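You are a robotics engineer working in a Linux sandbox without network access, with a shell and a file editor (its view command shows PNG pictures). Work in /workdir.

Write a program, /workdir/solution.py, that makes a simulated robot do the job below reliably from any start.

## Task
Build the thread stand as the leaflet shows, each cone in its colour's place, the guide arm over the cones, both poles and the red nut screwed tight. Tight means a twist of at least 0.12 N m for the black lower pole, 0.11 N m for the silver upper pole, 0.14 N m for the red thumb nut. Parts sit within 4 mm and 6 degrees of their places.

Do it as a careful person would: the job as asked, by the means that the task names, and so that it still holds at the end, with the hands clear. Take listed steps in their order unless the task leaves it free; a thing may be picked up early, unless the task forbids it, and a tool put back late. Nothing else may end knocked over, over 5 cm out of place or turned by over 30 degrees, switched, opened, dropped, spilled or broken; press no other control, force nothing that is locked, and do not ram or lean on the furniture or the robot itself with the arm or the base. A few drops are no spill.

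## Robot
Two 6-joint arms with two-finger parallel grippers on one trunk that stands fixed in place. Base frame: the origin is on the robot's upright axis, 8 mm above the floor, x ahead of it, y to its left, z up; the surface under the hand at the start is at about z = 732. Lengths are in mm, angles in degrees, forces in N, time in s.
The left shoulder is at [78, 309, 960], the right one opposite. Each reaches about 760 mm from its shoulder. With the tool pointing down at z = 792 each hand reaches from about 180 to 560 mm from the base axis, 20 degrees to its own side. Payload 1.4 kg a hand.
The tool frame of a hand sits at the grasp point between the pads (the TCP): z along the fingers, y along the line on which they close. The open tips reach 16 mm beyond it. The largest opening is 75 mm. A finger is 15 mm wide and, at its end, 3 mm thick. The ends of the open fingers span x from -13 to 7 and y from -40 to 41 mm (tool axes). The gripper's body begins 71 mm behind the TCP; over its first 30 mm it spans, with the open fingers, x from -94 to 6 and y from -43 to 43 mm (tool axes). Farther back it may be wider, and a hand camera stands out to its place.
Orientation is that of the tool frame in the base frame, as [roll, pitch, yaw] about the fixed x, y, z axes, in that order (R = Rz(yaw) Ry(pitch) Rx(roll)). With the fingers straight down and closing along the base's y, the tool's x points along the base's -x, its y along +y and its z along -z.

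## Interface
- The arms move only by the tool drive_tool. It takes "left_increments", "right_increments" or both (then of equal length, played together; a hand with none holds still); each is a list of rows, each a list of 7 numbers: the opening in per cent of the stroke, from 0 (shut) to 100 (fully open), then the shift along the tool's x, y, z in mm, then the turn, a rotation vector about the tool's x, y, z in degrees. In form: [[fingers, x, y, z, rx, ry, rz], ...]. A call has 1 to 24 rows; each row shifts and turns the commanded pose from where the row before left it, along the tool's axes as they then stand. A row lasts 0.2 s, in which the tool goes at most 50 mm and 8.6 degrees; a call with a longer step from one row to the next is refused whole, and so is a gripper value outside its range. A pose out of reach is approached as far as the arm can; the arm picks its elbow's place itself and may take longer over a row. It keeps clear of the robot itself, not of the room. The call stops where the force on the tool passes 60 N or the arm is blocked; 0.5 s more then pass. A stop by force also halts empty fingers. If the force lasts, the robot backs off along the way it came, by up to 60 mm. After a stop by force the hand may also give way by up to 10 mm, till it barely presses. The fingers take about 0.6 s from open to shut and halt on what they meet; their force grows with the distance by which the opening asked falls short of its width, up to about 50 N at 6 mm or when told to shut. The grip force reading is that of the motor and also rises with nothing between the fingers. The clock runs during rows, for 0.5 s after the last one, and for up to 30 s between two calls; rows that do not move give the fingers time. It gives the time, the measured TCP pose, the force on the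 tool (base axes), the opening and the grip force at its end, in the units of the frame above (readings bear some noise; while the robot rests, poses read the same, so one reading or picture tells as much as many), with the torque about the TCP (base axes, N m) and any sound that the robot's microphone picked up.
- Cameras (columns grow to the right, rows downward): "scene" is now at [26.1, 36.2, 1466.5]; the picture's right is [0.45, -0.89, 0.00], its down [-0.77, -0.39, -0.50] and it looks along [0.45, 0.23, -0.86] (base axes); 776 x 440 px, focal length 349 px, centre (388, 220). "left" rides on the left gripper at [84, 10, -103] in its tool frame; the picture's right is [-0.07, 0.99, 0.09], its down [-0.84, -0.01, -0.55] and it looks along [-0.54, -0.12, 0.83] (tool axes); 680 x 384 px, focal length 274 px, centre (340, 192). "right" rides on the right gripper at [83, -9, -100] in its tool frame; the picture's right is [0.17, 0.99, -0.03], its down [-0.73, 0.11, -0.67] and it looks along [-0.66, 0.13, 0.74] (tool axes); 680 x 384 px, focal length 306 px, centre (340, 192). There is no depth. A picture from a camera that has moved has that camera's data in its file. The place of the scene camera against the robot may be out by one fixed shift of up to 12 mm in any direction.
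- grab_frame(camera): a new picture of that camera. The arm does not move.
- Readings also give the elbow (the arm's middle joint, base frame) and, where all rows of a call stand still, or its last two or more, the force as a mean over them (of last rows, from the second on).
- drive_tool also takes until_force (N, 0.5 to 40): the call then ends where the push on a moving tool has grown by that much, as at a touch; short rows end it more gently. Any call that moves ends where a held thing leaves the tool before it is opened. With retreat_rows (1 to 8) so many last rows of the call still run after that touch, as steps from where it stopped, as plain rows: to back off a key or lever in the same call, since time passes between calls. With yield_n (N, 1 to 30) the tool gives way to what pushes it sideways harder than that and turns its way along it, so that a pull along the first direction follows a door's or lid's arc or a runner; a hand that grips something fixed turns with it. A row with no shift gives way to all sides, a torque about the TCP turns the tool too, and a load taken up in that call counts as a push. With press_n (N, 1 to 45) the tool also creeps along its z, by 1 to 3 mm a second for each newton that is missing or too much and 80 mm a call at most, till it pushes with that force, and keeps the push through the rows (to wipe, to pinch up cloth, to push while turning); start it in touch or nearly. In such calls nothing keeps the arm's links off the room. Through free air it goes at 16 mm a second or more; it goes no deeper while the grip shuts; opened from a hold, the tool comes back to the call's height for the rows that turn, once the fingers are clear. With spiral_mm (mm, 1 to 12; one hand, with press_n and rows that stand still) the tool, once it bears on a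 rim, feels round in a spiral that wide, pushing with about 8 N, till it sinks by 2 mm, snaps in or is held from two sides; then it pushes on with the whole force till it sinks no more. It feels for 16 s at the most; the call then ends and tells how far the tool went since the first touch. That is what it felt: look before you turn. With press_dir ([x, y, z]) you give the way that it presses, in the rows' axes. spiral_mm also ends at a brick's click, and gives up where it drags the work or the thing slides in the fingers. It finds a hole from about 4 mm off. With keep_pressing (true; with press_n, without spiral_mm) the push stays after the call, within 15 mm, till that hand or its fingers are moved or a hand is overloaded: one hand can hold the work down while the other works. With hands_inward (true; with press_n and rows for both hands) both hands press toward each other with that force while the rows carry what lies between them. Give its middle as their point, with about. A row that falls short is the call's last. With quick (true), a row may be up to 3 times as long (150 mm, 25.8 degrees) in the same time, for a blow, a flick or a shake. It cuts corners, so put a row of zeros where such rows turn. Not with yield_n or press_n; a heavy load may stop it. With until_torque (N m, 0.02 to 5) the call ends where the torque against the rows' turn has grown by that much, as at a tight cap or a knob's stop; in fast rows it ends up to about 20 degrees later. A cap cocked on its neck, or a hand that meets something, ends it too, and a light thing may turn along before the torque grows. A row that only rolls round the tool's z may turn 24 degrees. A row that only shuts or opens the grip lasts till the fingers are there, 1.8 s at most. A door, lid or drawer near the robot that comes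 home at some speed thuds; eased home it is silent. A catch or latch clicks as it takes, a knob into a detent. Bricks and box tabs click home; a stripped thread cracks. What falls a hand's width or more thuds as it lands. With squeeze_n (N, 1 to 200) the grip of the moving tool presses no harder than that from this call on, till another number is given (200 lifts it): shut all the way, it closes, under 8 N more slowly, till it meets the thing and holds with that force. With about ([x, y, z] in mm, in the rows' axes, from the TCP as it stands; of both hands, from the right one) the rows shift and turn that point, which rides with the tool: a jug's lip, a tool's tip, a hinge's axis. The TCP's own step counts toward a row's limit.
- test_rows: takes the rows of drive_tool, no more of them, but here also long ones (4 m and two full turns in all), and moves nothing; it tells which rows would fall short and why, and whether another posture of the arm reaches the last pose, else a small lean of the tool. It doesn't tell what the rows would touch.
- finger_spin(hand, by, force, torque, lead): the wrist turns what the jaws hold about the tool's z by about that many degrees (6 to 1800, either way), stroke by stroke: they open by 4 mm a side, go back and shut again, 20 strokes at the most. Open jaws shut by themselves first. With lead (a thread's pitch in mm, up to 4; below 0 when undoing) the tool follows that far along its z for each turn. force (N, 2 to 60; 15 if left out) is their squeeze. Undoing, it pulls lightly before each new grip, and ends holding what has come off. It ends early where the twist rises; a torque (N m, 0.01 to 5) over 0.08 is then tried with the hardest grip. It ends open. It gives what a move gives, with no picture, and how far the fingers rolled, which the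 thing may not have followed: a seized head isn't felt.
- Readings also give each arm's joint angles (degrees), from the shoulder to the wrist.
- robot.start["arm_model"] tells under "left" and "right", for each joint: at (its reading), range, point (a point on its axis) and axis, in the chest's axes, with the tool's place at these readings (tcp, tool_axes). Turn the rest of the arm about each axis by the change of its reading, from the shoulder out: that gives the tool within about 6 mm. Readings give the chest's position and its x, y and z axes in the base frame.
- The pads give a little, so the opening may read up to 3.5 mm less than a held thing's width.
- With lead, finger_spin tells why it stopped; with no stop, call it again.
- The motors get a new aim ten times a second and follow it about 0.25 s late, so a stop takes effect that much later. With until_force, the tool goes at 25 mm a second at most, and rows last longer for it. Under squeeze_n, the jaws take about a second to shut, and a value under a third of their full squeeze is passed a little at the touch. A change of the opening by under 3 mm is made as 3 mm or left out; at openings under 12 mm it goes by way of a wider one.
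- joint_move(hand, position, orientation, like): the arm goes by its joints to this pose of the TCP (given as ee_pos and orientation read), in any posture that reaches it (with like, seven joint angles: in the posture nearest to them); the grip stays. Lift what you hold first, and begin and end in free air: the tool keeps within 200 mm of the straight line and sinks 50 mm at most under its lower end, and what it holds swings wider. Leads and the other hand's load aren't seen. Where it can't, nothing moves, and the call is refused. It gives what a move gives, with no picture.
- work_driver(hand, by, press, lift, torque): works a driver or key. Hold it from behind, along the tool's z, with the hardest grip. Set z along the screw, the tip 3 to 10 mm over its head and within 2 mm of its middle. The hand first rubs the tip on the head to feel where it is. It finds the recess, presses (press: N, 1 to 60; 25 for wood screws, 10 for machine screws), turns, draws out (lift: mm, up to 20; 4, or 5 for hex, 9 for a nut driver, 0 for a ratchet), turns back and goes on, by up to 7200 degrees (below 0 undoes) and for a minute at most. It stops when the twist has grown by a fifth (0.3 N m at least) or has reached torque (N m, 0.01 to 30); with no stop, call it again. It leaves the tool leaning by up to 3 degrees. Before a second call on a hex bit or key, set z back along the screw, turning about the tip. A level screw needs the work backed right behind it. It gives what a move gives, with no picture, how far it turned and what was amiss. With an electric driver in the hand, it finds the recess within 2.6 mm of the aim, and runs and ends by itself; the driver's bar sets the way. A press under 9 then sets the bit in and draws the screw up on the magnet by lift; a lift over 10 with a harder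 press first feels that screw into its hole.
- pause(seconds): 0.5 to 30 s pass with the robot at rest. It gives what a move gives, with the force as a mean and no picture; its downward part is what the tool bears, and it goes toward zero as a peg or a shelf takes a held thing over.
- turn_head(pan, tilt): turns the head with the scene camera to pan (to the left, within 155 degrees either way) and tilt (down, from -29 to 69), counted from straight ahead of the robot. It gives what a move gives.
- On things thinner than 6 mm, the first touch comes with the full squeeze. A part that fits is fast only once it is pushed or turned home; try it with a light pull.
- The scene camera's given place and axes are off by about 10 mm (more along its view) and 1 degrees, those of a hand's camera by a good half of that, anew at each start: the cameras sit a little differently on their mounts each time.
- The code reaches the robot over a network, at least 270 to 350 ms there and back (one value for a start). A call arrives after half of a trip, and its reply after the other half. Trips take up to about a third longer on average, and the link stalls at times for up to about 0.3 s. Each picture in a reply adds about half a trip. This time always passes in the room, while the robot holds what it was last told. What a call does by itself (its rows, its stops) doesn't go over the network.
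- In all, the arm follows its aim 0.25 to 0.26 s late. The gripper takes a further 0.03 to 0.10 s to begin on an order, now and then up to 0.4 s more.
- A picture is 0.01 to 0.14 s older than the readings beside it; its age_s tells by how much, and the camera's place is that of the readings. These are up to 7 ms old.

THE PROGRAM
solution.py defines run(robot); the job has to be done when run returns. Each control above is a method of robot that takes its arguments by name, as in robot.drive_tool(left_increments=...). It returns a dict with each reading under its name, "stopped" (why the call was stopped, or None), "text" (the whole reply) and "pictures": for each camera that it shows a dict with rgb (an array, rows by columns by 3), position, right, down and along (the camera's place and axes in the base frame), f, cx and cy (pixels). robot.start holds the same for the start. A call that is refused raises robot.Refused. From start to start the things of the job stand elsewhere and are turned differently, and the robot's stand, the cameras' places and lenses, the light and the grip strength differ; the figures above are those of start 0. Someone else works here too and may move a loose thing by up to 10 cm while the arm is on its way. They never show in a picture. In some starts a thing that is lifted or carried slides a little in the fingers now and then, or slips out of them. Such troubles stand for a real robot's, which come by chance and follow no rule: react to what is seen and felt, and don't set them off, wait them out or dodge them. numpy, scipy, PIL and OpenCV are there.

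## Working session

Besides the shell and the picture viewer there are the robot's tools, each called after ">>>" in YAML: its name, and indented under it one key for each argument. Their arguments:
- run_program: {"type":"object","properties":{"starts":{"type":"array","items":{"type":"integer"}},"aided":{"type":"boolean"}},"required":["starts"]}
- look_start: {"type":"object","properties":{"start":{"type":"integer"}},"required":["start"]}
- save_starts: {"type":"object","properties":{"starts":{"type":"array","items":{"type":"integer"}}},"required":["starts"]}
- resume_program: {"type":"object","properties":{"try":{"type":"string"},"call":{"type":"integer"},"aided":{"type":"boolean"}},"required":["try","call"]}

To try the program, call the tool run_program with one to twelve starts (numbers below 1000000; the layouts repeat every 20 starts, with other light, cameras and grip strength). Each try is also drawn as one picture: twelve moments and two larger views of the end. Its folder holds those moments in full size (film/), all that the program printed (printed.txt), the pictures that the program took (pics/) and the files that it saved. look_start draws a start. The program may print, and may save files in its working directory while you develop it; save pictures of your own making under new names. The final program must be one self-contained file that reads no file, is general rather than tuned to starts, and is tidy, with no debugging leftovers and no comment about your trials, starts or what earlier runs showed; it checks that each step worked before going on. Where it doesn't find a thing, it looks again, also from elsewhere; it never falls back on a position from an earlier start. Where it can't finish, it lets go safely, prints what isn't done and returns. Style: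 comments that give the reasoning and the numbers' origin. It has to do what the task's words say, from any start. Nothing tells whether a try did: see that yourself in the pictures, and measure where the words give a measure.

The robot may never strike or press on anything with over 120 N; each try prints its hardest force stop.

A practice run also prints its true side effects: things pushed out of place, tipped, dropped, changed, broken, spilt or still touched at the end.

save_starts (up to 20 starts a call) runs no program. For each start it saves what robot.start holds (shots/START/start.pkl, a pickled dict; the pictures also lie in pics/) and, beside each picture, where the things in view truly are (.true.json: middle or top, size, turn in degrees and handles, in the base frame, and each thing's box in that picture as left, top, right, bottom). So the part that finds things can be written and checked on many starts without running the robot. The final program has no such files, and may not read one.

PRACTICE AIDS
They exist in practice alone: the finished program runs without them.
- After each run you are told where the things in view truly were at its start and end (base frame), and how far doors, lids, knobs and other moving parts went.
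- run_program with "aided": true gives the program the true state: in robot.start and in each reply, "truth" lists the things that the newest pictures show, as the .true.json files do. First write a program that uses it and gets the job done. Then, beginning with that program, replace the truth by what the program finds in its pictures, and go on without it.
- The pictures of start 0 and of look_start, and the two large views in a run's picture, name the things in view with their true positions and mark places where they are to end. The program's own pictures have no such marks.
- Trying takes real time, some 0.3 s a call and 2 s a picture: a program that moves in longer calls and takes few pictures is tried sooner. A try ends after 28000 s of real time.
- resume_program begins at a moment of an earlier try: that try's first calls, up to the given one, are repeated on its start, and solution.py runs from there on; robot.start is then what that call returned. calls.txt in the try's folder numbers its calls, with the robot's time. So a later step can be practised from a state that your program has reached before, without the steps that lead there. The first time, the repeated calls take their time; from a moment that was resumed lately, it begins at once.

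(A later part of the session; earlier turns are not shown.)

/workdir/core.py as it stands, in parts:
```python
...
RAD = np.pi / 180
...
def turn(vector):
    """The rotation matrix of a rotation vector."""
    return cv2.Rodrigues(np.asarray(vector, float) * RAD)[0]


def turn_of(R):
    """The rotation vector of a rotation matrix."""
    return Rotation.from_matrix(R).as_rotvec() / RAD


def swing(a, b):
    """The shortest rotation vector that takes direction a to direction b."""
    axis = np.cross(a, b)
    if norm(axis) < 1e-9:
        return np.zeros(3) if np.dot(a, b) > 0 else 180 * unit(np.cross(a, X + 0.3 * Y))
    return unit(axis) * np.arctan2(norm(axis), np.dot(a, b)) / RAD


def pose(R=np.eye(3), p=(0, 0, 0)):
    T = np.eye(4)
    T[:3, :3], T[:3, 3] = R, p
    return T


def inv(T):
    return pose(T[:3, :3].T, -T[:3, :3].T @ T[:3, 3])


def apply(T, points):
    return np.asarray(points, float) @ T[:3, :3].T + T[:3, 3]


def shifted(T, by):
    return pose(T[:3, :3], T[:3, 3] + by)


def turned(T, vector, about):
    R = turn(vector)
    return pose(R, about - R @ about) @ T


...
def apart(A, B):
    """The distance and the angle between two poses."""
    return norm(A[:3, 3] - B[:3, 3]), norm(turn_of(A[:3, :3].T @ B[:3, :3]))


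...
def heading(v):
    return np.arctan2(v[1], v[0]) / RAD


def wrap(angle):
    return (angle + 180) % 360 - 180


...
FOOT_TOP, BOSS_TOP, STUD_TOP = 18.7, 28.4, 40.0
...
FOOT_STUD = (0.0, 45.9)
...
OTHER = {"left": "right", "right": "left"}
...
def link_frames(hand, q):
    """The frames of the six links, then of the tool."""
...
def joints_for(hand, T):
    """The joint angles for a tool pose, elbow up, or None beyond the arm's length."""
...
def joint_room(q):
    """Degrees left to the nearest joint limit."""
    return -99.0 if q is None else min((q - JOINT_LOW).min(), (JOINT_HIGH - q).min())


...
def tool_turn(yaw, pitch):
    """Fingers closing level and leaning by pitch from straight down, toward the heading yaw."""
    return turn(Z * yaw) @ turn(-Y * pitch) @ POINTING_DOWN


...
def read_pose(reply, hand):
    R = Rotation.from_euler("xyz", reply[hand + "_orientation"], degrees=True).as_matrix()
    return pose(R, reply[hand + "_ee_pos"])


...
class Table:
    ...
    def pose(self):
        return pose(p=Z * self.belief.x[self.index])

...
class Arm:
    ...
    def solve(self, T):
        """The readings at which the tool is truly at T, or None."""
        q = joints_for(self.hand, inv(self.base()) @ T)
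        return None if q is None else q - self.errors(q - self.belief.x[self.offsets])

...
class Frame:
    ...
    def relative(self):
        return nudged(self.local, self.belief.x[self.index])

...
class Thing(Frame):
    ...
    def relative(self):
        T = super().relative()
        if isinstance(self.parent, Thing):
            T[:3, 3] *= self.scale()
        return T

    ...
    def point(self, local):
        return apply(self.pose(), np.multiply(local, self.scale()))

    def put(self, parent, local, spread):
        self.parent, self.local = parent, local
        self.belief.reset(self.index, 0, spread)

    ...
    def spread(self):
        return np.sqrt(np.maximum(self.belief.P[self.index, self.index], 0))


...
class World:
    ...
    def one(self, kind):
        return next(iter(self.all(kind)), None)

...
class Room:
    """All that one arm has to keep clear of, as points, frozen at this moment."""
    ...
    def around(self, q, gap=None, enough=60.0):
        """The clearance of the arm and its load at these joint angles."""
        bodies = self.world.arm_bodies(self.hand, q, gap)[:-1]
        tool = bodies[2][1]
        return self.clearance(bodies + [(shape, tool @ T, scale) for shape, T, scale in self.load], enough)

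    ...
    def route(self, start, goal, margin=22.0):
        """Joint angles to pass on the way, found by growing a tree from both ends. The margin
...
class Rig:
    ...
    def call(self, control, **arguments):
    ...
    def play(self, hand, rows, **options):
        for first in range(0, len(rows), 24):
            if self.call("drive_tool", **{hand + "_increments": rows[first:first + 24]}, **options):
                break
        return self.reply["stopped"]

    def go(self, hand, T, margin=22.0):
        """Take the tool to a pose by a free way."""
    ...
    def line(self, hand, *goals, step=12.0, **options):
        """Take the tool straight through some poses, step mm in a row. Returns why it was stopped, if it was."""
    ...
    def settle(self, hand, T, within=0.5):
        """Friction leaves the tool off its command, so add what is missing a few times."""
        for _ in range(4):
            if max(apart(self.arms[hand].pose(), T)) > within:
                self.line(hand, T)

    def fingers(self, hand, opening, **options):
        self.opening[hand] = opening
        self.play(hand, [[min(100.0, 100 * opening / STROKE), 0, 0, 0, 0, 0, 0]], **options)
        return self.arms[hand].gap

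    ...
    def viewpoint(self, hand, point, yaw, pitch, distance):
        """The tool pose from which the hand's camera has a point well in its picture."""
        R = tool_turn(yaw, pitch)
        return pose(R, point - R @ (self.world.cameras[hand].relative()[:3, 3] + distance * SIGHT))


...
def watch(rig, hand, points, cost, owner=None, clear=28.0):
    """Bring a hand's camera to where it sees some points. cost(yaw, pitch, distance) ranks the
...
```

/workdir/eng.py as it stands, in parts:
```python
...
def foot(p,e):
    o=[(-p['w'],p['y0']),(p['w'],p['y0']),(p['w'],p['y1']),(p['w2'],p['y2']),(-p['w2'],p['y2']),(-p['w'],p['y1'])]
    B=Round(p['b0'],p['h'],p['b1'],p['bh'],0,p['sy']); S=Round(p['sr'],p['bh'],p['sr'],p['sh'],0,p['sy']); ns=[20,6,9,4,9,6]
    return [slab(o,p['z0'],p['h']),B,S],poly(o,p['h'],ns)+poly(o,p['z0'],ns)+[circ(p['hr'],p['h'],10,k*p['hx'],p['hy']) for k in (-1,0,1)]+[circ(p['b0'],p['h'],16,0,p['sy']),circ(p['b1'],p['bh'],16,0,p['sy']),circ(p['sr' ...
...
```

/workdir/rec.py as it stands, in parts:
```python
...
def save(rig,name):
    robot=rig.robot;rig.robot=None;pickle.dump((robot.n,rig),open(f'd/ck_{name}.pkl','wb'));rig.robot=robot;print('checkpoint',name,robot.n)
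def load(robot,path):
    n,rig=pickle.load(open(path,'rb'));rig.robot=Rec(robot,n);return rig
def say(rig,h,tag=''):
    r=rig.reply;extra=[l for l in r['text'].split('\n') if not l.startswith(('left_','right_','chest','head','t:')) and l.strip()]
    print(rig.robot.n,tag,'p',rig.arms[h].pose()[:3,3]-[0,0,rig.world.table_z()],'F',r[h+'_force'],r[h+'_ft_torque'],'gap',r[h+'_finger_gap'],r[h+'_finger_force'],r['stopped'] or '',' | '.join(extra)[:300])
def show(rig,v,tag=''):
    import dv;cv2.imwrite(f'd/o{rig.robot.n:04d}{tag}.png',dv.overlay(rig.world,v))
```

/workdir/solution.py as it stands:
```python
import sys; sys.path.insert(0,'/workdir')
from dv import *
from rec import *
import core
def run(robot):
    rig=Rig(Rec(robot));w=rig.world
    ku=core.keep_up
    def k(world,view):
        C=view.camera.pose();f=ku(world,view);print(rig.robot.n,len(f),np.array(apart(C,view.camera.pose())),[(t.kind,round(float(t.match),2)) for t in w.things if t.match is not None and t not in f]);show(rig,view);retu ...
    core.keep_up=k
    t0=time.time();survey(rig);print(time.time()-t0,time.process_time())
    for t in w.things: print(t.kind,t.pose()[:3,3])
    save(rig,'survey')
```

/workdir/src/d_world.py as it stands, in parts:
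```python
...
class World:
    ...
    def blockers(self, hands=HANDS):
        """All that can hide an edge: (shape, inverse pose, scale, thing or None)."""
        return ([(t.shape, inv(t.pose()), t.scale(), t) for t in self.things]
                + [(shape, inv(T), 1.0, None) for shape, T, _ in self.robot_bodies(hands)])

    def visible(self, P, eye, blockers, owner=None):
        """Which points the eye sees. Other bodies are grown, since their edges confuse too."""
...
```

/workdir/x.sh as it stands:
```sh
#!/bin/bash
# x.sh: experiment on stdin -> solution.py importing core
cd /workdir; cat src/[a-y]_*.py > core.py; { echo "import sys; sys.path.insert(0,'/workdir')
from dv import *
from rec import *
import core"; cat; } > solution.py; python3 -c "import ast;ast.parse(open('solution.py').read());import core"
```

>>> run_program:
  starts: [0]

```text
start 0: the program ran to its end; ended at 81 s after 47 calls; force stops 0; side effects: none; picture: runs/007_start0/film.png
truly, at the start (base frame, mm): steel spindle middle [493.0, -98.0, 792.0], turned -142.0 degrees; black cone dish middle [275.0, 515.0, 740.0], turned 13.0 degrees; white cone centre middle [302.0, 310.0, 746.0], turned 131.0 degrees; teal thread cone middle [412.0, 394.0, 784.0], turned -138.0 degrees; steel spindle middle [491.0, -145.0, 792.0], turned 8.0 degrees; black cone dish middle [434.0, 552.0, 740.0], turned -176.0 degrees; white cone centre middle [626.0, 305.0, 746.0], turned 83.0 degrees; orange thread cone middle [499.0, 386.0, 784.0], turned 168.0 degrees; steel spindle middle [489.0, -193.0, 792.0], turned -153.0 degrees; black cone dish middle [568.0, 515.0, 740.0], turned 115.0 degrees; white cone centre middle [572.0, 684.0, 746.0], turned 36.0 degrees;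 cream thread cone middle [337.0, 412.0, 784.0], turned -96.0 degrees; green guide arm middle [390.0, 30.0, 741.0], turned -104.0 degrees; pink thread eyelet middle [638.0, -120.0, 739.0], turned 45.0 degrees; pink thread eyelet middle [440.0, -313.0, 739.0], turned -61.0 degrees; pink thread eyelet middle [288.0, -6.0, 739.0], turned 115.0 degrees
truly, at the end (base frame, mm): steel spindle middle [493.0, -98.0, 792.0], turned -142.0 degrees; black cone dish middle [275.0, 515.0, 740.0], turned 13.0 degrees; white cone centre middle [302.0, 310.0, 746.0], turned 131.0 degrees; teal thread cone middle [412.0, 394.0, 784.0], turned -138.0 degrees; steel spindle middle [491.0, -145.0, 792.0], turned 8.0 degrees; black cone dish middle [434.0, 552.0, 740.0], turned -176.0 degrees; white cone centre middle [626.0, 305.0, 746.0], turned 83.0 degrees; orange thread cone middle [499.0, 386.0, 784.0], turned 168.0 degrees; steel spindle middle [489.0, -193.0, 792.0], turned -153.0 degrees; black cone dish middle [568.0, 515.0, 740.0], turned 115.0 degrees; white cone centre middle [572.0, 684.0, 746.0], turned 36.0 degrees; cream thread cone middle [337.0, 412.0, 784.0], turned -96.0 degrees; green guide arm middle [390.0, 30.0, 741.0], turned -104.0 degrees; pink thread eyelet middle [638.0, -120.0, 739.0], turned 45.0 degrees; pink thread eyelet middle [440.0, -313.0, 739.0], turned -61.0 degrees; pink thread eyelet middle [288.0, -6.0, 739.0], turned 115.0 degrees
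4 1 [8.69 0.11] []
6 21 [1.62 0.05] []
8 21 [0.34 0.01] []
12 12 [15.15  4.  ] [('upper pole', 0.31)]
14 0 [0. 0.] []
16 8 [1.3  0.35] []
18 17 [0.1  0.12] []
20 12 [1.25 0.21] []
22 8 [1.24 0.17] []
24 8 [0.31 0.07] []
left True
30 10 [6.57 4.42] []
32 10 [0.94 0.19] []
34 17 [0.47 0.11] []
36 12 [1.01 0.27] []
38 4 [1.59 0.24] [('foot', 1.0)]
40 6 [0.9  0.22] [('foot', 1.0)]
42 10 [0.11 0.09] []
right True
47 21 [0.09 0.01] []
48.89184927940369 6.835938429
foot [528.27 181.97 736.44]
leaflet [669.05 446.7  736.89]
rack [ 489.76 -165.04  736.4 ]
spindle [491.34 -93.34 743.87]
spindle [ 488.76 -141.08  743.89]
spindle [ 486.15 -188.76  743.89]
guide arm [388.65  35.18 736.46]
teal cone [412.   398.62 736.5 ]
orange cone [499.33 390.04 736.44]
cream cone [337.9  417.19 736.52]
lower pole [ 549.77 -110.65  757.4 ]
dish [275.66 520.04 736.47]
dish [568.35 518.79 736.47]
dish [435.16 556.24 736.47]
centre [625.64 308.96 736.48]
centre [301.44 314.98 736.48]
centre [573.18 686.88 736.46]
nut [ 451.62 -220.04  757.39]
eyelet [286.2   -0.6  736.49]
eyelet [ 433.05 -304.47  736.48]
eyelet [ 635.73 -115.28  736.42]
upper pole [ 538.86 -197.42  757.35]
checkpoint survey 47
```

```bash
cd /workdir && cat > ex.py <<'E'
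from dv import *
from rec import *
def grip_pose(at,yaw,pitch,depth):
    R=tool_turn(yaw,pitch);return pose(R,at-R@(-1,0,depth))
def look(rig,h,tag='',thing=None):
    v=rig.look(h);show(rig,v,tag)
    if thing: print('  look',rig.robot.n,h,len(v.found),thing.match and round(float(thing.match),2),'in foot',apply(inv(rig.world.one('foot').pose()),thing.pose()[:3,3]),'lean',thing.pose()[:2,2]/RAD,'sd',thing.spread())
    return v
def hold_spread(thing,shift,tilt):
    o=thing.local[:3,3];S=np.zeros((6,6));S[:3,:3]=np.diag(shift)
    for i in range(3): S[:3,3+i]=np.cross(np.eye(3)[i],o-(0,0,5))*RAD*tilt[i];S[3+i,3+i]=tilt[i]
    return S
def pick(rig,h,t,height,width,pitch,dyaw=0,depth=5,lift=40,**k):
    w=rig.world;arm=rig.arms[h];at=t.point([0,0,height]);yaw=heading(at-arm.root)+dyaw
    G=grip_pose(at,yaw,pitch,depth);rig.fingers(h,min(75,width+22))
    rig.go(h,shifted(G,-50*G[:3,2]+Z*20));look(rig,h,'pre',t)
    G=grip_pose(t.point([0,0,height]),yaw,pitch,depth);rig.line(h,shifted(G,-35*G[:3,2]),G);rig.settle(h,G);look(rig,h,'at',t)
    G=grip_pose(t.point([0,0,height]),yaw,pitch,depth);rig.settle(h,G,.3);print('off',apart(arm.pose(),G))
    rig.fingers(h,0,**k);say(rig,h,'shut')
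    L=inv(arm.pose())@t.pose();t.local=L;t.put(arm,L,hold_spread(t,[1,.5,.7],[1,1.5,1]))
    rig.line(h,shifted(G,Z*lift),step=6);say(rig,h,'lifted');look(rig,h,'lift',t)
def aligned(rig,h,t,target):
    T=rig.arms[h].pose();P=t.pose();T=turned(T,swing(P[:3,2],Z),P[:3,3]);return shifted(T,target-P[:3,3])
def hover(rig,h,t,local,up,dyaw=0,parent='foot'):
    w=rig.world;arm=rig.arms[h];foot=w.one(parent) if isinstance(parent,str) else parent;target=lambda u:foot.point(local)+Z*u
    T=aligned(rig,h,t,target(up+20));yaw=heading(target(0)-arm.root)+dyaw
    T=turned(T,Z*wrap(yaw+90-heading(T[:3,1])),target(0));rig.go(h,T)
    o=OTHER[h];print('watch',watch(rig,o,[target(1),target(20)],lambda y,p,d:abs(abs(wrap(y-yaw))-90)/2+abs(p-25)/2+d/4))
    for i in range(3):
        rig.settle(h,aligned(rig,h,t,target(up)),.25);look(rig,h,'hov',t);look(rig,o,'hov',t)
def down(rig,h): return (-rig.arms[h].pose()[2,:3]).tolist()
def still(rig,h,n): return [[100*rig.opening[h]/75,0,0,0,0,0,0]]*n
def arc(rig,h,about,by,step=7,**k):
    T=rig.arms[h].pose();n=int(abs(by)/step)+1
    return rig.line(h,*[turned(T,Z*by*(i+1)/n,about) for i in range(n)],**k)
E
./x.sh <<'E'
from ex import *
def run(robot):
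    rig=load(robot,'/workdir/runs/007_start0/d/ck_survey.pkl');w=rig.world;h='left';t=w.one('lower pole');arm=rig.arms[h]
    pick(rig,h,t,100,16.5,45,lift=30)
    hover(rig,h,t,(*FOOT_STUD,STUD_TOP),4)
    save(rig,'hover')
    for i in range(8):
        rig.line(h,shifted(arm.pose(),-Z*1.5));rig.call('pause',seconds=.5);say(rig,h,'down');look(rig,'right','dn',t)
E
```

```text
(no output)
```

>>> resume_program:
  try: "007_start0"
  call: 47
  aided: true

```text
start 0: the program ran to its end; ended at 152 s after 60 calls; force stops 0; side effects: stand lower is still touched; picture: runs/008_start0/film.png
truly, at the start (base frame, mm): steel spindle middle [493.0, -98.0, 792.0], turned -142.0 degrees; black cone dish middle [275.0, 515.0, 740.0], turned 13.0 degrees; white cone centre middle [302.0, 310.0, 746.0], turned 131.0 degrees; teal thread cone middle [412.0, 394.0, 784.0], turned -138.0 degrees; steel spindle middle [491.0, -145.0, 792.0], turned 8.0 degrees; black cone dish middle [434.0, 552.0, 740.0], turned -176.0 degrees; white cone centre middle [626.0, 305.0, 746.0], turned 83.0 degrees; orange thread cone middle [499.0, 386.0, 784.0], turned 168.0 degrees; steel spindle middle [489.0, -193.0, 792.0], turned -153.0 degrees; black cone dish middle [568.0, 515.0, 740.0], turned 115.0 degrees; white cone centre middle [572.0, 684.0, 746.0], turned 36.0 degrees; cream thread cone middle [337.0, 412.0, 784.0], turned -96.0 degrees; green guide arm middle [390.0, 30.0, 741.0], turned -104.0 degrees; pink thread eyelet middle [638.0, -120.0, 739.0], turned 45.0 degrees; pink thread eyelet middle [440.0, -313.0, 739.0], turned -61.0 degrees; pink thread eyelet middle [288.0, -6.0, 739.0], turned 115.0 degrees
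truly, at the end (base frame, mm): steel spindle middle [493.0, -98.0, 792.0], turned -142.0 degrees; black cone dish middle [275.0, 515.0, 740.0], turned 13.0 degrees; white cone centre middle [302.0, 310.0, 746.0], turned 131.0 degrees; teal thread cone middle [412.0, 394.0, 784.0], turned -138.0 degrees; steel spindle middle [491.0, -145.0, 792.0], turned 8.0 degrees; black cone dish middle [434.0, 552.0, 740.0], turned -176.0 degrees; white cone centre middle [626.0, 305.0, 746.0], turned 83.0 degrees; orange thread cone middle [499.0, 386.0, 784.0], turned 168.0 degrees; steel spindle middle [489.0, -193.0, 792.0], turned -153.0 degrees; black cone dish middle [568.0, 515.0, 740.0], turned 115.0 degrees; cream thread cone middle [337.0, 412.0, 784.0], turned -96.0 degrees; green guide arm middle [390.0, 30.0, 741.0], turned -104.0 degrees; pink thread eyelet middle [638.0, -120.0, 739.0], turned 45.0 degrees; pink thread eyelet middle [440.0, -313.0, 739.0], turned -61.0 degrees; pink thread eyelet middle [288.0, -6.0, 739.0], turned 115.0 degrees; black lower pole middle [569.0, 201.0, 833.0], turned -164.0 degrees
the tool's z of: [120.0, -110.0]
63 lifted p [ 546.72 -107.01  152.  ] F [0.4, -1.0, -1.2] [-0.02, -0.03, 0.01] gap 16.3 50.3  left joints allow a turn about the tool's z of: [120.0, -110.0]
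  look 64 left 1 None in foot [ 264.04 -124.3    46.95] lean [ 0.39 -0.03] sd [2.13 1.82 1.97 1.   1.5  1.  ]
watch False
  look 70 left 5 0.89 in foot [ 2.06 45.57 45.6 ] lean [0.17 0.51] sd [0.31 0.25 0.49 0.71 0.51 0.71]
  look 71 right 0 None in foot [ 2.06 45.57 45.6 ] lean [0.17 0.51] sd [0.31 0.25 0.49 0.71 0.51 0.71]
  look 76 left 5 0.9 in foot [-0.59 45.86 43.32] lean [ 0.29 -0.08] sd [0.27 0.22 0.42 0.71 0.45 0.71]
  look 77 right 0 None in foot [-0.59 45.86 43.32] lean [ 0.29 -0.08] sd [0.27 0.22 0.42 0.71 0.45 0.71]
  look 82 left 5 0.9 in foot [ 1.44 48.11 46.59] lean [-0.41  0.22] sd [0.25 0.21 0.39 0.71 0.41 0.7 ]
  look 83 right 0 None in foot [ 1.44 48.11 46.59] lean [-0.41  0.22] sd [0.25 0.21 0.39 0.71 0.41 0.7 ]
checkpoint hover 83
85 down p [564.6  205.6  148.72] F [-2.5, 0.2, -0.6] [0.02, 0.0, 0.04] gap 16.3 49.8  
  look 86 right 0 None in foot [ 1.08 48.17 46.14] lean [-0.42  0.14] sd [0.25 0.21 0.39 0.71 0.41 0.7 ]
88 down p [564.39 205.61 147.46] F [-0.6, -0.2, 0.7] [0.03, 0.03, 0.01] gap 16.3 50.0  
  look 89 right 0 None in foot [ 0.75 47.71 44.86] lean [-0.22  0.11] sd [0.25 0.21 0.39 0.71 0.41 0.7 ]
91 down p [563.78 205.62 145.99] F [-0.8, -0.2, 0.6] [0.02, 0.05, 0.01] gap 16.3 49.9  
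  look 92 right 0 None in foot [ 0.34 47.04 43.38] lean [-0.12  0.09] sd [0.25 0.21 0.39 0.71 0.41 0.7 ]
94 down p [563.79 205.92 144.21] F [0.0, 0.2, 1.1] [0.04, 0.03, 0.05] gap 16.3 50.3  
  look 95 right 0 None in foot [ 0.09 47.2  41.6 ] lean [-0.13  0.09] sd [0.25 0.21 0.39 0.71 0.41 0.7 ]
97 down p [563.08 205.63 141.85] F [-0.7, -0.8, 0.5] [-0.02, 0.05, 0.0] gap 16.3 49.7  
  look 98 right 0 None in foot [-0.1  46.3  39.23] lean [-0.03  0.08] sd [0.25 0.21 0.39 0.71 0.41 0.7 ]
100 down p [563.08 205.25 140.95] F [0.3, 0.4, 1.8] [0.05, 0.02, -0.01] gap 16.3 50.0  
  look 101 right 0 None in foot [ 0.23 46.11 38.33] lean [-0.03  0.08] sd [0.25 0.21 0.39 0.71 0.41 0.7 ]
103 down p [563.49 205.85 138.56] F [-2.0, 0.7, -0.6] [0.01, 0.05, 0.03] gap 16.3 50.2  
  look 104 right 0 None in foot [-0.1  46.77 35.94] lean [-0.03  0.08] sd [0.25 0.21 0.39 0.71 0.41 0.7 ]
106 down p [563.49 205.56 137.26] F [-1.2, -0.7, 0.5] [0.05, 0.04, 0.01] gap 16.3 49.8  
  look 107 right 0 None in foot [ 0.15 46.63 34.64] lean [-0.03  0.08] sd [0.25 0.21 0.39 0.71 0.41 0.7 ]
```

```bash
cd /workdir && cat > lg.py <<'E'
from dv import *
import sys
def readlog(d):
    f=open(f'/workdir/runs/{d}/d/log.pkl','rb');L=[]
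    while True:
        try: L.append(pickle.load(f))
        except EOFError: return L
def follow(logs,h,lo=0,hi=1e9):
    C=None
    for n,name,kw,r in logs:
        if name=='start':
            if C is None: C=read_pose(r,h)
            continue
        if name=='grab_frame': continue
        rows=kw.get(h+'_increments',[])
        for row in rows: C=C@pose(turn(row[4:]),row[1:4])
        T=read_pose(r,h)
        if lo<=n<=hi and (rows or name=='pause'): print(n,name[:5],len(rows),'q',joints_for(h,T),'q-cmd',joints_for(h,T)-joints_for(h,C),'p-cmd',T[:3,3]-C[:3,3])
if __name__=='__main__':
    follow(sum([readlog(d) for d in sys.argv[1].split(',')],[]),sys.argv[2],*map(int,sys.argv[3:]))
E
python3 lg.py 007_start0,008_start0 left 15; head -c 1500 runs/008_start0/printed.txt; python3 -c "
from lg import *
print([r['text'] for n,a,k,r in readlog('008_start0') if n==63][0])"
```

```text
15 drive 4 q [13.5  33.04 70.52 74.24  3.79 -4.7 ] q-cmd [-0.04  0.13  0.21 -0.65  0.24 -0.37] p-cmd [ 1.75  0.54 -1.99]
17 drive 4 q [ 9.59 30.8  73.9  73.81  3.71 22.04] q-cmd [ 0.06  0.36 -0.24  0.12  0.02 -0.25] p-cmd [ 0.26  0.32 -1.23]
19 drive 7 q [-15.74  42.47  53.27  70.9   -6.36  40.8 ] q-cmd [-0.05  0.59 -1.26  0.58  0.44 -0.55] p-cmd [1.83 0.11 1.21]
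21 drive 6 q [-16.83  41.25  57.01  65.12   3.35  -3.49] q-cmd [ 0.03  0.56 -0.63  0.56 -0.25  0.35] p-cmd [-0.24 -0.18 -1.6 ]
23 drive 6 q [-18.15  46.76  46.14  74.51  14.88 -49.56] q-cmd [-0.16  0.38 -0.45  0.17  0.03  0.09] p-cmd [ 0.29 -1.38 -0.97]
25 drive 1 q [-18.02  46.74  45.93  74.69  14.83 -49.61] q-cmd [-0.03  0.36 -0.67  0.34 -0.02  0.04] p-cmd [ 0.59 -0.48  0.13]
26 drive 18 q [61.16 -6.18 99.37 64.63  3.77 -0.41] q-cmd [ 0.03  0.1  -0.05  0.23  0.01 -0.08] p-cmd [-0.42 -0.55 -0.43]
48 drive 1 q [61.19 -6.02 99.18 64.56  3.89 -0.47] q-cmd [ 0.06  0.26 -0.24  0.16  0.14 -0.14] p-cmd [-0.32  0.65 -0.13]
49 drive 24 q [-27.59  38.55  69.24  28.15   4.28  -2.87] q-cmd [-0.13  0.13  0.1  -0.06 -0.02  0.1 ] p-cmd [-0.76 -1.06 -1.79]
50 drive 4 q [-42.06  45.38  64.47  22.6    4.37  -3.35] q-cmd [ 0.12 -0.55  0.42  0.4   0.02  0.02] p-cmd [-1.07  2.8   1.7 ]
52 drive 6 q [-41.74  59.82  51.    21.01   4.16  -3.36] q-cmd [ 0.07 -0.28  0.12 -0.14  0.01  0.13] p-cmd [0.94 0.37 2.6 ]
53 drive 1 q [-41.83  59.74  51.56  20.94   4.23  -3.38] q-cmd [-0.05  0.03 -0.   -0.39  0.15  0.25] p-cmd [ 1.   -0.76  0.74]
54 drive 1 q [-41.66  59.72  51.44  21.37   3.96  -3.35] q-cmd [ 0.01  0.31 -0.23 -0.22  0.01  0.41] p-cmd [ 1.15 -0.38 -1.21]
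55 drive 1 q [-41.76  59.11  52.4   21.12   4.1   -3.76] q-cmd [-0.03 -0.02  0.5  -0.29  0.01  0.15] p-cmd [-0.89  0.51 -2.56]
56 drive 1 q [-41.69  59.45  50.9   21.48   4.07  -3.73] q-cmd [-0.01 -0.   -0.26 -0.   -0.01 -0.07] p-cmd [ 0.68 -0.81  1.88]
58 drive 1 q [-41.66  59.78  51.15  21.7    4.02  -3.69] q-cmd [ 0.06  0.41 -1.01  0.54 -0.13 -0.23] p-cmd [ 1.18 -0.96  1.11]
59 drive 1 q [-41.7   59.41  52.8   20.73   4.16  -3.68] q-cmd [ 0.07  0.49 -0.13  0.13 -0.07 -0.3 ] p-cmd [-0.34  0.72 -4.8 ]
60 drive 1 q [-41.75  59.24  51.97  20.92   4.1   -3.25] q-cmd [ 0.04  0.42 -0.09 -0.08 -0.06  0.06] p-cmd [ 0.17  0.22 -3.71]
61 drive 1 q [-41.77  59.34  51.44  21.35   4.09  -3.33] q-cmd [-0.02  0.44 -0.58  0.15 -0.07  0.32] p-cmd [ 0.69 -0.86 -1.11]
62 drive 1 q [-41.84  59.25  51.73  21.47   4.37  -3.53] q-cmd [-0.08  0.34 -0.29  0.27  0.21  0.12] p-cmd [-0.41  0.04 -2.41]
63 drive 5 q [-41.62  58.59  46.68  27.36   4.07  -3.46] q-cmd [-0.04  0.64 -0.64  0.58  0.22  0.22] p-cmd [-0.09  0.61 -4.03]
65 drive 9 q [-12.93  26.01  99.72   7.84   4.6   -3.33] q-cmd [-0.18  0.33 -0.29  1.19  0.05  0.42] p-cmd [-3.08 -0.43 -3.99]
66 drive 2 q [-12.92  27.44 101.86   3.09   4.86  -3.79] q-cmd [-0.23  0.01 -0.43  1.27  0.25 -0.17] p-cmd [-2.3  -1.02 -0.54]
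67 drive 1 q [-12.76  27.65 102.37   2.74   4.48  -3.3 ] q-cmd [-0.14 -0.04 -0.16  1.03  0.08 -0.3 ] p-cmd [-2.8  -0.69 -1.33]
68 drive 1 q [-12.89  27.64 102.45   2.58   4.7   -3.31] q-cmd [-0.18 -0.08  0.17  0.64  0.13 -0.45] p-cmd [-3.25 -0.88 -2.14]
69 drive 1 q [-12.67  27.79 101.95   2.91   4.35  -2.89] q-cmd [ 0.    0.03  0.01  0.58 -0.18 -0.19] p-cmd [-2.09 -0.17 -1.85]
72 drive 1 q [-12.81  27.77 102.46   2.43   4.98  -2.65] q-cmd [-0.06  0.12 -0.1   0.68  0.02 -0.27] p-cmd [-1.98 -0.22 -2.15]
73 drive 1 q [-12.92  27.69 102.73   2.35   4.98  -2.66] q-cmd [-0.2   0.14  0.03  0.71  0.2  -0.27] p-cmd [-2.98 -0.82 -3.26]
74 drive 1 q [-12.69  27.74 102.58   2.34   4.87  -2.64] q-cmd [-0.12  0.22  0.02  0.72  0.27 -0.25] p-cmd [-2.87  0.09 -3.9 ]
75 drive 1 q [-12.82  27.7  102.52   2.44   4.89  -2.66] q-cmd [-0.17  0.26 -0.06  0.85  0.36 -0.26] p-cmd [-2.95 -0.06 -4.01]
78 drive 1 q [-12.86  27.72 102.47   2.36   4.85  -2.61] q-cmd [-0.16  0.5  -0.46  1.2   0.3  -0.16] p-cmd [-2.29 -0.2  -4.36]
79 drive 1 q [-12.86  27.51 102.72   2.32   4.85  -2.61] q-cmd [-0.19  0.49 -0.66  1.6   0.34 -0.04] p-cmd [-2.59 -0.21 -4.06]
80 drive 1 q [-12.79  27.38 103.68   0.98   4.69  -2.6 ] q-cmd [-0.15  0.35  0.11  0.66  0.22  0.08] p-cmd [-3.3   0.09 -5.47]
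81 drive 1 q [-12.64  27.37 102.84   1.64   4.64  -2.63] q-cmd [0.04 0.22 0.02 0.37 0.05 0.17] p-cmd [-1.45  0.96 -2.95]
84 drive 1 q [-12.65  27.4  102.81   1.63   4.65  -2.64] q-cmd [ 0.03  0.1  -0.16  0.65  0.06  0.17] p-cmd [-1.34  0.87 -1.53]
85 pause 0 q [-12.65  27.4  102.81   1.63   4.65  -2.64] q-cmd [ 0.03  0.1  -0.16  0.65  0.06  0.17] p-cmd [-1.34  0.87 -1.53]
87 drive 1 q [-12.65  27.59 102.72   1.73   4.64  -2.65] q-cmd [ 0.03  0.14 -0.4   1.05  0.04  0.16] p-cmd [-1.44  0.88 -1.31]
88 pause 0 q [-12.65  27.57 102.75   1.72   4.64  -2.65] q-cmd [ 0.03  0.12 -0.37  1.04  0.05  0.16] p-cmd [-1.54  0.88 -1.31]
90 drive 1 q [-12.67  27.65 102.95   1.55   4.65  -2.66] q-cmd [ 0.02  0.04 -0.31  1.16  0.05  0.14] p-cmd [-2.14  0.89 -1.29]
91 pause 0 q [-12.67  27.65 102.95   1.55   4.65  -2.66] q-cmd [ 0.02  0.04 -0.31  1.16  0.05  0.14] p-cmd [-2.14  0.89 -1.29]
93 drive 1 q [-12.63  27.81 103.16   1.18   4.62  -2.64] q-cmd [ 0.06  0.05 -0.25  1.08  0.02  0.17] p-cmd [-2.14  1.2  -1.57]
94 pause 0 q [-12.63  27.81 103.16   1.18   4.62  -2.64] q-cmd [ 0.06  0.05 -0.25  1.08  0.02  0.17] p-cmd [-2.14  1.2  -1.57]
96 drive 1 q [-12.69  27.98 103.47   0.8    4.66  -2.68] q-cmd [ 0.    0.06 -0.09  1.    0.06  0.13] p-cmd [-2.84  0.91 -2.54]
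97 pause 0 q [-12.67  27.97 103.46   0.81   4.57  -2.6 ] q-cmd [ 0.02  0.05 -0.09  1.01 -0.03  0.21] p-cmd [-2.84  0.91 -2.44]
99 drive 1 q [-12.72  28.07 103.53   0.64   4.6   -2.63] q-cmd [-0.03 -0.   -0.17  1.13  0.01  0.17] p-cmd [-2.85  0.52 -1.82]
100 pause 0 q [-12.72  28.07 103.53   0.64   4.6   -2.63] q-cmd [-0.03 -0.   -0.17  1.13  0.01  0.17] p-cmd [-2.85  0.52 -1.82]
102 drive 1 q [-12.65  28.37 103.68   0.2    4.63  -2.65] q-cmd [ 0.04  0.13 -0.16  0.97  0.03  0.15] p-cmd [-2.45  1.13 -2.7 ]
103 pause 0 q [-12.65  28.37 103.68   0.2    4.63  -2.65] q-cmd [ 0.04  0.13 -0.16  0.97  0.03  0.15] p-cmd [-2.45  1.13 -2.7 ]
105 drive 1 q [-12.69  28.51 103.77  -0.03   4.66  -2.68] q-cmd [ 0.    0.11 -0.2   1.03  0.06  0.13] p-cmd [-2.45  0.84 -2.38]
106 pause 0 q [-12.69  28.52 103.78  -0.05   4.66  -2.68] q-cmd [ 0.    0.12 -0.19  1.01  0.06  0.13] p-cmd [-2.45  0.84 -2.48]
  look 51 left 7 0.97 in foot [ 265.73 -124.54   20.95] lean [0. 0.] sd [1.57 1.4  0.08 0.   0.   0.  ]
  look 57 left 1 None in foot [ 265.6  -124.51   20.94] lean [0. 0.] sd [1.57 1.4  0.08 0.   0.   0.  ]
off (np.float64(2.789283009325725), np.float64(0.38229780747622877))
62 shut p [ 545.94 -108.08  124.93] F [-4.2, 4.5, 0.0] [-0.05, -0.03, -0.05] gap 16.3 49.9  left joints allow a turn about the tool's z of: [120.0, -110.0]
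63 lifted p [ 546.72 -107.01  152.  ] F [0.4, -1.0, -1.2] [-0.02, -0.03, 0.01] gap 16.3 50.3  left joints allow a turn about the tool's z of: [120.0, -110.0]
  look 64 left 1 None in foot [ 264.04 -124.3    46.95] lean [ 0.39 -0.03] sd [2.13 1.82 1.97 1.   1.5  1.  ]
watch False
  look 70 left 5 0.89 in foot [ 2.06 45.57 45.6 ] lean [0.17 0.51] sd [0.31 0.25 0.49 0.71 0.51 0.71]
  look 71 right 0 None in foot [ 2.06 45.57 45.6 ] lean [0.17 0.51] sd [0.31 0.25 0.49 0.71 0.51 0.71]
  look 76 left 5 0.9 in foot [-0.59 45.86 43.32] lean [ 0.29 -0.08] sd [0.27 0.22 0.42 0.71 0.45 0.71]
  look 77 right 0 None in foot [-0.59 45.86 43.32] lean [ 0.29 -0.08] sd [0.27 0.22 0.42 0.71 0.45 0.71]
  look 82 left 5 0.9 in foot [ 1.44 48.11 46.59] lean [-0.41  0.22] sd [0.25 0.21 0.39 0.71 0.41 0.7 ]
  look 83 right 0 None in foot [ 1.44 48.11 46.59] lean [-0.41  0.22] sd [0.25 0.21 0.39 0.71 0.41 0.7 ]
checkpoint hover 83
85 down p [564.6  205.6  148.72] F [-2.5, 0.2, -0.6] [0.02, 0.0, 0.04] gap 16.3 49.8  
  look 86 right 0 None in foot [ 1.08 48.17 46.14] lean [-0t: 105.2
left_ee_pos: [547.8, -121.1, 896.0]
left_orientation: [179.7, 47.5, 143.5]
left_force: [0.4, -1.0, -1.2]
left_ft_torque: [-0.02, -0.03, 0.01]
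left_finger_gap: 16.3
left_finger_force: 50.3
left_joint angles: [41.6, 58.5, 0.0, 46.8, 27.2, 94.0, 3.5]
left_elbow: [243.1, 137.0, 1098.0]
right_ee_pos: [196.7, -581.5, 1032.8]
right_orientation: [-176.0, 23.9, 123.2]
right_force: [1.4, -2.7, 1.7]
right_ft_torque: [-0.01, -0.04, 0.06]
right_finger_gap: 74.9
right_finger_force: 0.1
right_joint angles: [-62.5, -2.9, 0.0, 96.2, 62.6, 91.7, -5.2]
right_elbow: [62.9, -306.1, 1224.0]
left joints allow a turn about the tool's z of: [120.0, -110.0]
chest position: [-0.1, 0.1, 959.9]
chest axes: [[1.0, 0.0, 0.0], [0.0, 1.0, 0.0], [0.0, 0.0, 1.0]]
head pan, tilt: [9.9, 56.9]
```

```bash
cd /workdir && ./x.sh <<'E'
from ex import *
def run(robot):
    rig=load(robot,'/workdir/runs/007_start0/d/ck_survey.pkl');w=rig.world;h='left';arm=rig.arms[h]
    rig.go(h,pose(tool_turn(-15,40),(560,200,890)))
    C=[link_frames(h,arm.q)[6]];T0=C[0];rng=np.random.default_rng(0)
    def send(qs):
        rows=[]
        for q in qs:
            B=link_frames(h,q)[6];s=inv(C[0])@B;rows.append([100,*s[:3,3],*turn_of(s[:3,:3])]);C[0]=B
        rig.play(h,np.array(rows).tolist());return np.r_[link_frames(h,arm.q)[6][:3,3]-C[0][:3,3],arm.q-qs[-1]]
    A=np.array([.4,-.7,1.2,-1.2,1,1])
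    def test(name,f):
        E=[]
        for i in range(7):
            T=shifted(T0,rng.uniform(-2,2,3));E.append(send(f(T,joints_for(h,T))))
        print(name,'mean',np.mean(E,0),'sd',np.std(E,0))
    test('plain',lambda T,q:[q])
    test('wait',lambda T,q:[q]*12)
    test('dither1',lambda T,q:[q+A*(-1)**i*(1-i/12) for i in range(13)])
    test('dither2',lambda T,q:[q+A*np.cos(i*np.pi/2)*(1-i/22) for i in range(23)])
    test('dither3',lambda T,q:[q+.5*A*(-1)**i*(1-i/12) for i in range(13)])
    test('dither4',lambda T,q:[q+abs(A)*.6*(-1)**i*(1-i/12) for i in range(13)])
    test('approach fast',lambda T,q:[joints_for(h,shifted(T,Z*u))+np.array([.04,0,0,0,.1,.1])*u for u in (15,15,10,5,0)])
    test('approach slow',lambda T,q:[joints_for(h,shifted(T,Z*u))+np.array([.04,0,0,0,.1,.1])*u for u in (12,12,*range(10,-1,-1))])
    for i in range(4): print(send([joints_for(h,C[0])]*3))
E
```

```text
(no output)
```

>>> resume_program:
  try: "007_start0"
  call: 47
  aided: true

```text
start 0: the program ran to its end; ended at 272 s after 61 calls; force stops 0; side effects: none; picture: runs/009_start0/film.png
truly, at the start (base frame, mm): steel spindle middle [493.0, -98.0, 792.0], turned -142.0 degrees; black cone dish middle [275.0, 515.0, 740.0], turned 13.0 degrees; white cone centre middle [302.0, 310.0, 746.0], turned 131.0 degrees; teal thread cone middle [412.0, 394.0, 784.0], turned -138.0 degrees; steel spindle middle [491.0, -145.0, 792.0], turned 8.0 degrees; black cone dish middle [434.0, 552.0, 740.0], turned -176.0 degrees; white cone centre middle [626.0, 305.0, 746.0], turned 83.0 degrees; orange thread cone middle [499.0, 386.0, 784.0], turned 168.0 degrees; steel spindle middle [489.0, -193.0, 792.0], turned -153.0 degrees; black cone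 dish middle [568.0, 515.0, 740.0], turned 115.0 degrees; white cone centre middle [572.0, 684.0, 746.0], turned 36.0 degrees; cream thread cone middle [337.0, 412.0, 784.0], turned -96.0 degrees; green guide arm middle [390.0, 30.0, 741.0], turned -104.0 degrees; pink thread eyelet middle [638.0, -120.0, 739.0], turned 45.0 degrees; pink thread eyelet middle [440.0, -313.0, 739.0], turned -61.0 degrees; pink thread eyelet middle [288.0, -6.0, 739.0], turned 115.0 degrees
truly, at the end (base frame, mm): steel spindle middle [493.0, -98.0, 792.0], turned -142.0 degrees; black cone dish middle [275.0, 515.0, 740.0], turned 13.0 degrees; white cone centre middle [302.0, 310.0, 746.0], turned 131.0 degrees; teal thread cone middle [412.0, 394.0, 784.0], turned -138.0 degrees; steel spindle middle [491.0, -145.0, 792.0], turned 8.0 degrees; black cone dish middle [434.0, 552.0, 740.0], turned -176.0 degrees; white cone centre middle [626.0, 305.0, 746.0], turned 83.0 degrees; orange thread cone middle [499.0, 386.0, 784.0], turned 168.0 degrees; steel spindle middle [489.0, -193.0, 792.0], turned -153.0 degrees; black cone dish middle [568.0, 515.0, 740.0], turned 115.0 degrees; white cone centre middle [572.0, 684.0, 746.0], turned 36.0 degrees; cream thread cone middle [337.0, 412.0, 784.0], turned -96.0 degrees; green guide arm middle [390.0, 30.0, 741.0], turned -104.0 degrees; pink thread eyelet middle [440.0, -313.0, 739.0], turned -61.0 degrees; pink thread eyelet middle [288.0, -6.0, 739.0], turned 115.0 degrees; black lower pole middle [552.0, -115.0, 818.0], turned 167.0 degrees
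plain mean [ 2.31 -1.78  0.6  -0.12  0.37 -0.6   0.02 -0.04 -0.05] sd [0.82 0.54 1.22 0.06 0.22 0.27 0.24 0.07 0.1 ]
wait mean [ 3.36 -2.21  0.1  -0.14  0.62 -0.85 -0.01 -0.06 -0.05] sd [0.58 0.3  1.14 0.04 0.15 0.14 0.22 0.05 0.06]
dither1 mean [ 3.55 -1.84  0.36 -0.09  0.56 -0.75 -0.17 -0.12  0.15] sd [0.59 0.54 0.91 0.08 0.1  0.13 0.17 0.04 0.09]
dither2 mean [ 4.06 -1.31  0.34 -0.03  0.58 -0.72 -0.33 -0.1   0.28] sd [0.4  0.47 0.72 0.05 0.03 0.14 0.12 0.09 0.1 ]
dither3 mean [ 3.78 -2.13  0.23 -0.16  0.65 -0.88 -0.09  0.04  0.16] sd [0.82 0.48 0.85 0.05 0.06 0.14 0.16 0.06 0.04]
dither4 mean [ 3.54 -1.94  0.06 -0.13  0.57 -0.67 -0.29 -0.    0.14] sd [0.63 0.27 0.75 0.06 0.06 0.11 0.09 0.1  0.06]
approach fast mean [ 2.85 -0.81  1.55 -0.2   0.39 -0.86  0.29  0.47  0.32] sd [0.21 0.55 0.54 0.05 0.11 0.21 0.23 0.09 0.05]
approach slow mean [ 0.75 -1.92  0.52 -0.31  0.13 -0.26  0.01  0.26  0.38] sd [1.41 0.68 0.64 0.08 0.19 0.33 0.18 0.18 0.19]
[-1.54 -2.28 -0.65 -0.45 -0.09  0.26 -0.08  0.43  0.19]
[-1.54 -2.28 -0.65 -0.45 -0.09  0.26 -0.08  0.43  0.19]
[-1.54 -2.28 -0.65 -0.45 -0.09  0.26 -0.08  0.43  0.19]
[-1.54 -2.28 -0.65 -0.45 -0.09  0.26 -0.08  0.43  0.19]
```

```bash
cd /workdir && python3 lg.py 009_start0 left 48 | awk '{$4="";print}' | sed 's/\[ */[/g' | cut -c1-150 | sed 's/drive//' | awk -F'q-cmd' '{split($1,a," ");print a[1],a[2],$2}'
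```

```text
48 18  [-0.05 -0.57 0.87 -0.1 0.25 0.08] p-cmd [-3.37 1.08 -0.4 ]
49 1  [-0.08 -0.47 0.82 -0.25 0.1 0.13] p-cmd [-2.82 0.31 -0.57]
50 1  [-0.17 0.03 0.26 -0.29 0.23 -0.01] p-cmd [-0.53 -0.79 -1.24]
51 1  [-0.2 -0.31 0.23 -0.22 0.25 -0.03] p-cmd [-0.29 -1.04 1.73]
52 1  [-0.23 -0.41 0.31 0. 0.27 -0.05] p-cmd [-1.41 -1.08 1.59]
53 1  [-0.1 -0.31 0.36 -0.36 0.14 0.2 ] p-cmd [-0.29 -0.26 1.17]
54 1  [-0.27 0.17 -0.1 0.23 0.29 -0.08] p-cmd [-0.87 -1.48 -1.36]
55 1  [-0.15 -0.1 0.03 0.27 0.15 0.08] p-cmd [-1.17 -0.61 0.08]
56 12  [-0.18 0.19 0.09 -0.18 0.16 0.06] p-cmd [-0.26 -1.01 -1.79]
57 12  [-0.16 -0.13 0.31 -0.49 0.15 0.08] p-cmd [0.08 -0.97 0.2 ]
58 12  [-0.23 -0.11 0.01 -0.3 0.27 -0.05] p-cmd [0.81 -1.57 1.59]
59 12  [-0.18 -0.05 -0.08 0.13 0.17 0.06] p-cmd [-0.22 -1.07 0.65]
60 12  [-0.13 0.05 -0.04 -0.01 0.13 0.1 ] p-cmd [0.05 -0.72 -0.15]
61 12  [-0.24 0.3 -0.13 -0.16 0.28 -0.06] p-cmd [0.59 -1.59 -1.33]
62 12  [-0.2 0.1 0. 0.2 0.18 0.05] p-cmd [-1.1 -1.01 -1.29]
63 13  [-0.09 -0.08 -0.03 -0.19 0.17 0.05] p-cmd [0.86 -0.47 1.33]
64 13  [-0.12 -0.04 0.25 -0.31 0.16 0.18] p-cmd [-0.23 -0.43 -0.51]
65 13  [-0.31 -0.19 0.15 -0.06 0.15 0.19] p-cmd [-0.8 -2.06 0.86]
66 13  [-0.17 0.04 0.27 -0.42 0.15 0.29] p-cmd [-0.13 -0.82 -1.13]
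67 13  [-0.08 0.13 -0.09 -0.04 0.06 0.28] p-cmd [0.39 -0.42 -0.41]
68 13  [-0.14 0.09 0.2 -0.4 0.13 0.32] p-cmd [0.14 -0.64 -1.12]
69 13  [-0.07 -0.05 0.15 -0.51 0.06 0.29] p-cmd [1.01 -0.51 0.63]
70 23  [-0.04 -0.03 0.22 -0.51 0.2 0.46] p-cmd [0.81 0.38 0. ]
71 23  [-0.07 0.06 0.32 -0.49 0.02 0.22] p-cmd [-0.07 -0.39 -1.45]
72 23  [-0.1 0.05 -0.07 -0.29 0.04 0.41] p-cmd [1.22 -0.75 0.69]
73 23  [0.01 -0.02 0.23 -0.42 0.07 0.49] p-cmd [0.47 0.56 -0.29]
74 23  [-0.14 -0. -0.05 -0.26 0.2 0.24] p-cmd [1.04 -0.71 0.92]
75 23  [-0.1 -0.03 0.27 -0.64 0.21 0.34] p-cmd [0.94 -0.27 0.06]
76 23  [-0.16 0.02 0.17 -0.41 0.28 0.37] p-cmd [0.45 -0.45 -0.35]
77 13  [-0.18 -0.03 0.26 -0.23 0.23 0.21] p-cmd [-0.62 -0.67 -0.84]
78 13  [-0.21 0.05 -0.09 -0.26 0.25 0.19] p-cmd [1.11 -1.29 0.77]
79 13  [-0.14 0.07 0.11 -0.29 0.23 0.31] p-cmd [0.32 -0.38 -0.66]
80 13  [-0.28 0.06 0.06 -0.22 0.43 0.21] p-cmd [0.18 -1.16 -0.33]
81 13  [-0.3 0.06 -0.14 -0.33 0.27 0.27] p-cmd [1.44 -2.02 1.15]
82 13  [-0.24 0.17 -0.07 0.19 0.3 0.24] p-cmd [-0.76 -0.94 -1.44]
83 13  [-0.18 0.16 -0.16 -0.21 0.26 0.28] p-cmd [1.22 -0.91 0.14]
84 13  [-0.06 -0.07 0.1 -0.44 0.05 0.3 ] p-cmd [1.08 -0.4 0.97]
85 13  [-0.24 0. 0.23 -0.24 0.2 0.24] p-cmd [-0.63 -1.25 -0.95]
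86 13  [-0.22 0.1 0.07 -0.28 0.36 0.18] p-cmd [0.31 -0.89 -0.66]
87 13  [-0.24 -0.08 0.17 -0.4 0.37 0.16] p-cmd [0.41 -1.08 0.48]
88 13  [-0.22 0. 0.37 -0.48 0.22 0.33] p-cmd [-0.44 -0.98 -1.26]
89 13  [-0.2 -0.05 0.32 -0.38 0.24 0.19] p-cmd [-0.44 -0.85 -0.77]
90 13  [-0.14 0.05 0.14 -0.49 0.27 0.16] p-cmd [0.88 -0.55 -0.18]
91 5  [-0.33 -0.21 -0.12 0.42 0.83 0.32] p-cmd [-0.72 -0.12 1.69]
92 5  [-0.29 -0.14 0.15 -0.02 0.63 0.43] p-cmd [-0.62 -0.27 0.38]
93 5  [-0.27 -0.19 -0.14 0.31 0.59 0.37] p-cmd [-0.31 -0.36 1.84]
94 5  [-0.26 -0.13 -0.15 0.36 0.69 0.37] p-cmd [-0.42 0. 1.3 ]
95 5  [-0.21 -0.23 0.2 0.02 0.75 0.41] p-cmd [-0.7 0.8 0.78]
96 5  [-0.19 -0. -0.2 0.39 0.84 0.42] p-cmd [-0.15 1.09 0.52]
97 5  [-0.2 -0.41 0.39 -0.2 0.67 0.49] p-cmd [-0.7 0.75 1.53]
98 13  [-0.22 -0.13 0.25 0.05 0.42 0.77] p-cmd [-1.35 0.11 -0.53]
99 13  [-0.35 -0.23 0.2 0.01 0.71 0.67] p-cmd [-0.91 -0.38 0.78]
100 13  [-0.37 -0.33 0.43 -0.21 0.72 0.44] p-cmd [-1.27 -0.62 0.68]
101 13  [-0.38 -0.5 0.66 -0.16 0.43 0.21] p-cmd [-2.64 -1.44 0.53]
102 13  [-0.43 -0.59 0.92 -0.34 0.26 0.39] p-cmd [-3.4 -2.05 -0.02]
103 13  [-0.28 -0.59 0.66 0.21 0.33 0.43] p-cmd [-3.72 -0.43 0.4 ]
104 13  [-0.49 -0.69 1.17 -0.19 0.67 0.27] p-cmd [-5. -1.11 -1.06]
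105 3  [-0.5 -0.67 1.13 -0.18 0.68 0.27] p-cmd [-4.9 -1.21 -1.06]
106 3  [-0.5 -0.67 1.13 -0.18 0.68 0.27] p-cmd [-4.9 -1.21 -1.06]
107 3  [-0.5 -0.67 1.13 -0.18 0.68 0.27] p-cmd [-4.9 -1.21 -1.06]
108 3  [-0.5 -0.67 1.13 -0.18 0.68 0.27] p-cmd [-4.9 -1.21 -1.06]
```

```bash
cd /workdir && cat > t4.py <<'E'
from ex import *
n,rig=pickle.load(open('runs/008_start0/d/ck_hover.pkl','rb'));w=rig.world;hand='right';arm=rig.arms[hand]
p=w.one('foot').point((*FOOT_STUD,STUD_TOP+1));room=Room(w,hand);B=w.blockers(['left'])
k=0
for o in itertools.product(heading(p-arm.root)+np.arange(-90,91,30),range(0,61,30),(210,320,470)):
    T=rig.viewpoint(hand,p,*o);q=arm.solve(T)
    if joint_room(q)>4:
        eye=(T@w.cameras[hand].relative())[:3,3];t0=time.time();c=room.around(q);t1=time.time()
        try: r=len(room.route(arm.q,q)) if c>28 else 0
        except Trouble: r=-1
        print(np.array(o),c,w.visible(p[None],eye,B),r,t1-t0,time.time()-t1)
E
python3 t4.py
```

```text
[ 14.78  60.   210.  ] -12.717477598893907 [ True] 0 0.0008680820465087891 0.0007367134094238281
[ 14.78  60.   320.  ] 35.40834622015635 [ True] 4 0.0007097721099853516 0.4506247043609619
[ 14.78  60.   470.  ] -2.75079314228077 [ True] 0 0.00069427490234375 0.0006799697875976562
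[ 44.78  30.   470.  ] 56.606199409503944 [False] 2 0.0004992485046386719 0.02740478515625
[ 44.78  60.   210.  ] 4.623717578501314 [ True] 0 0.0007216930389404297 0.0007696151733398438
[ 44.78  60.   320.  ] 60.0 [ True] 3 0.0006344318389892578 0.12896227836608887
[ 44.78  60.   470.  ] 39.935040610086475 [ True] 2 0.0005314350128173828 0.03504538536071777
[ 74.78  60.   210.  ] 23.163799402951383 [ True] 0 0.0006785392761230469 0.0007307529449462891
[ 74.78  60.   320.  ] -0.4071542402334103 [False] 0 0.0006425380706787109 0.000743865966796875
[ 74.78  60.   470.  ] 16.633132307052566 [False] 0 0.0005743503570556641 0.0007104873657226562
```

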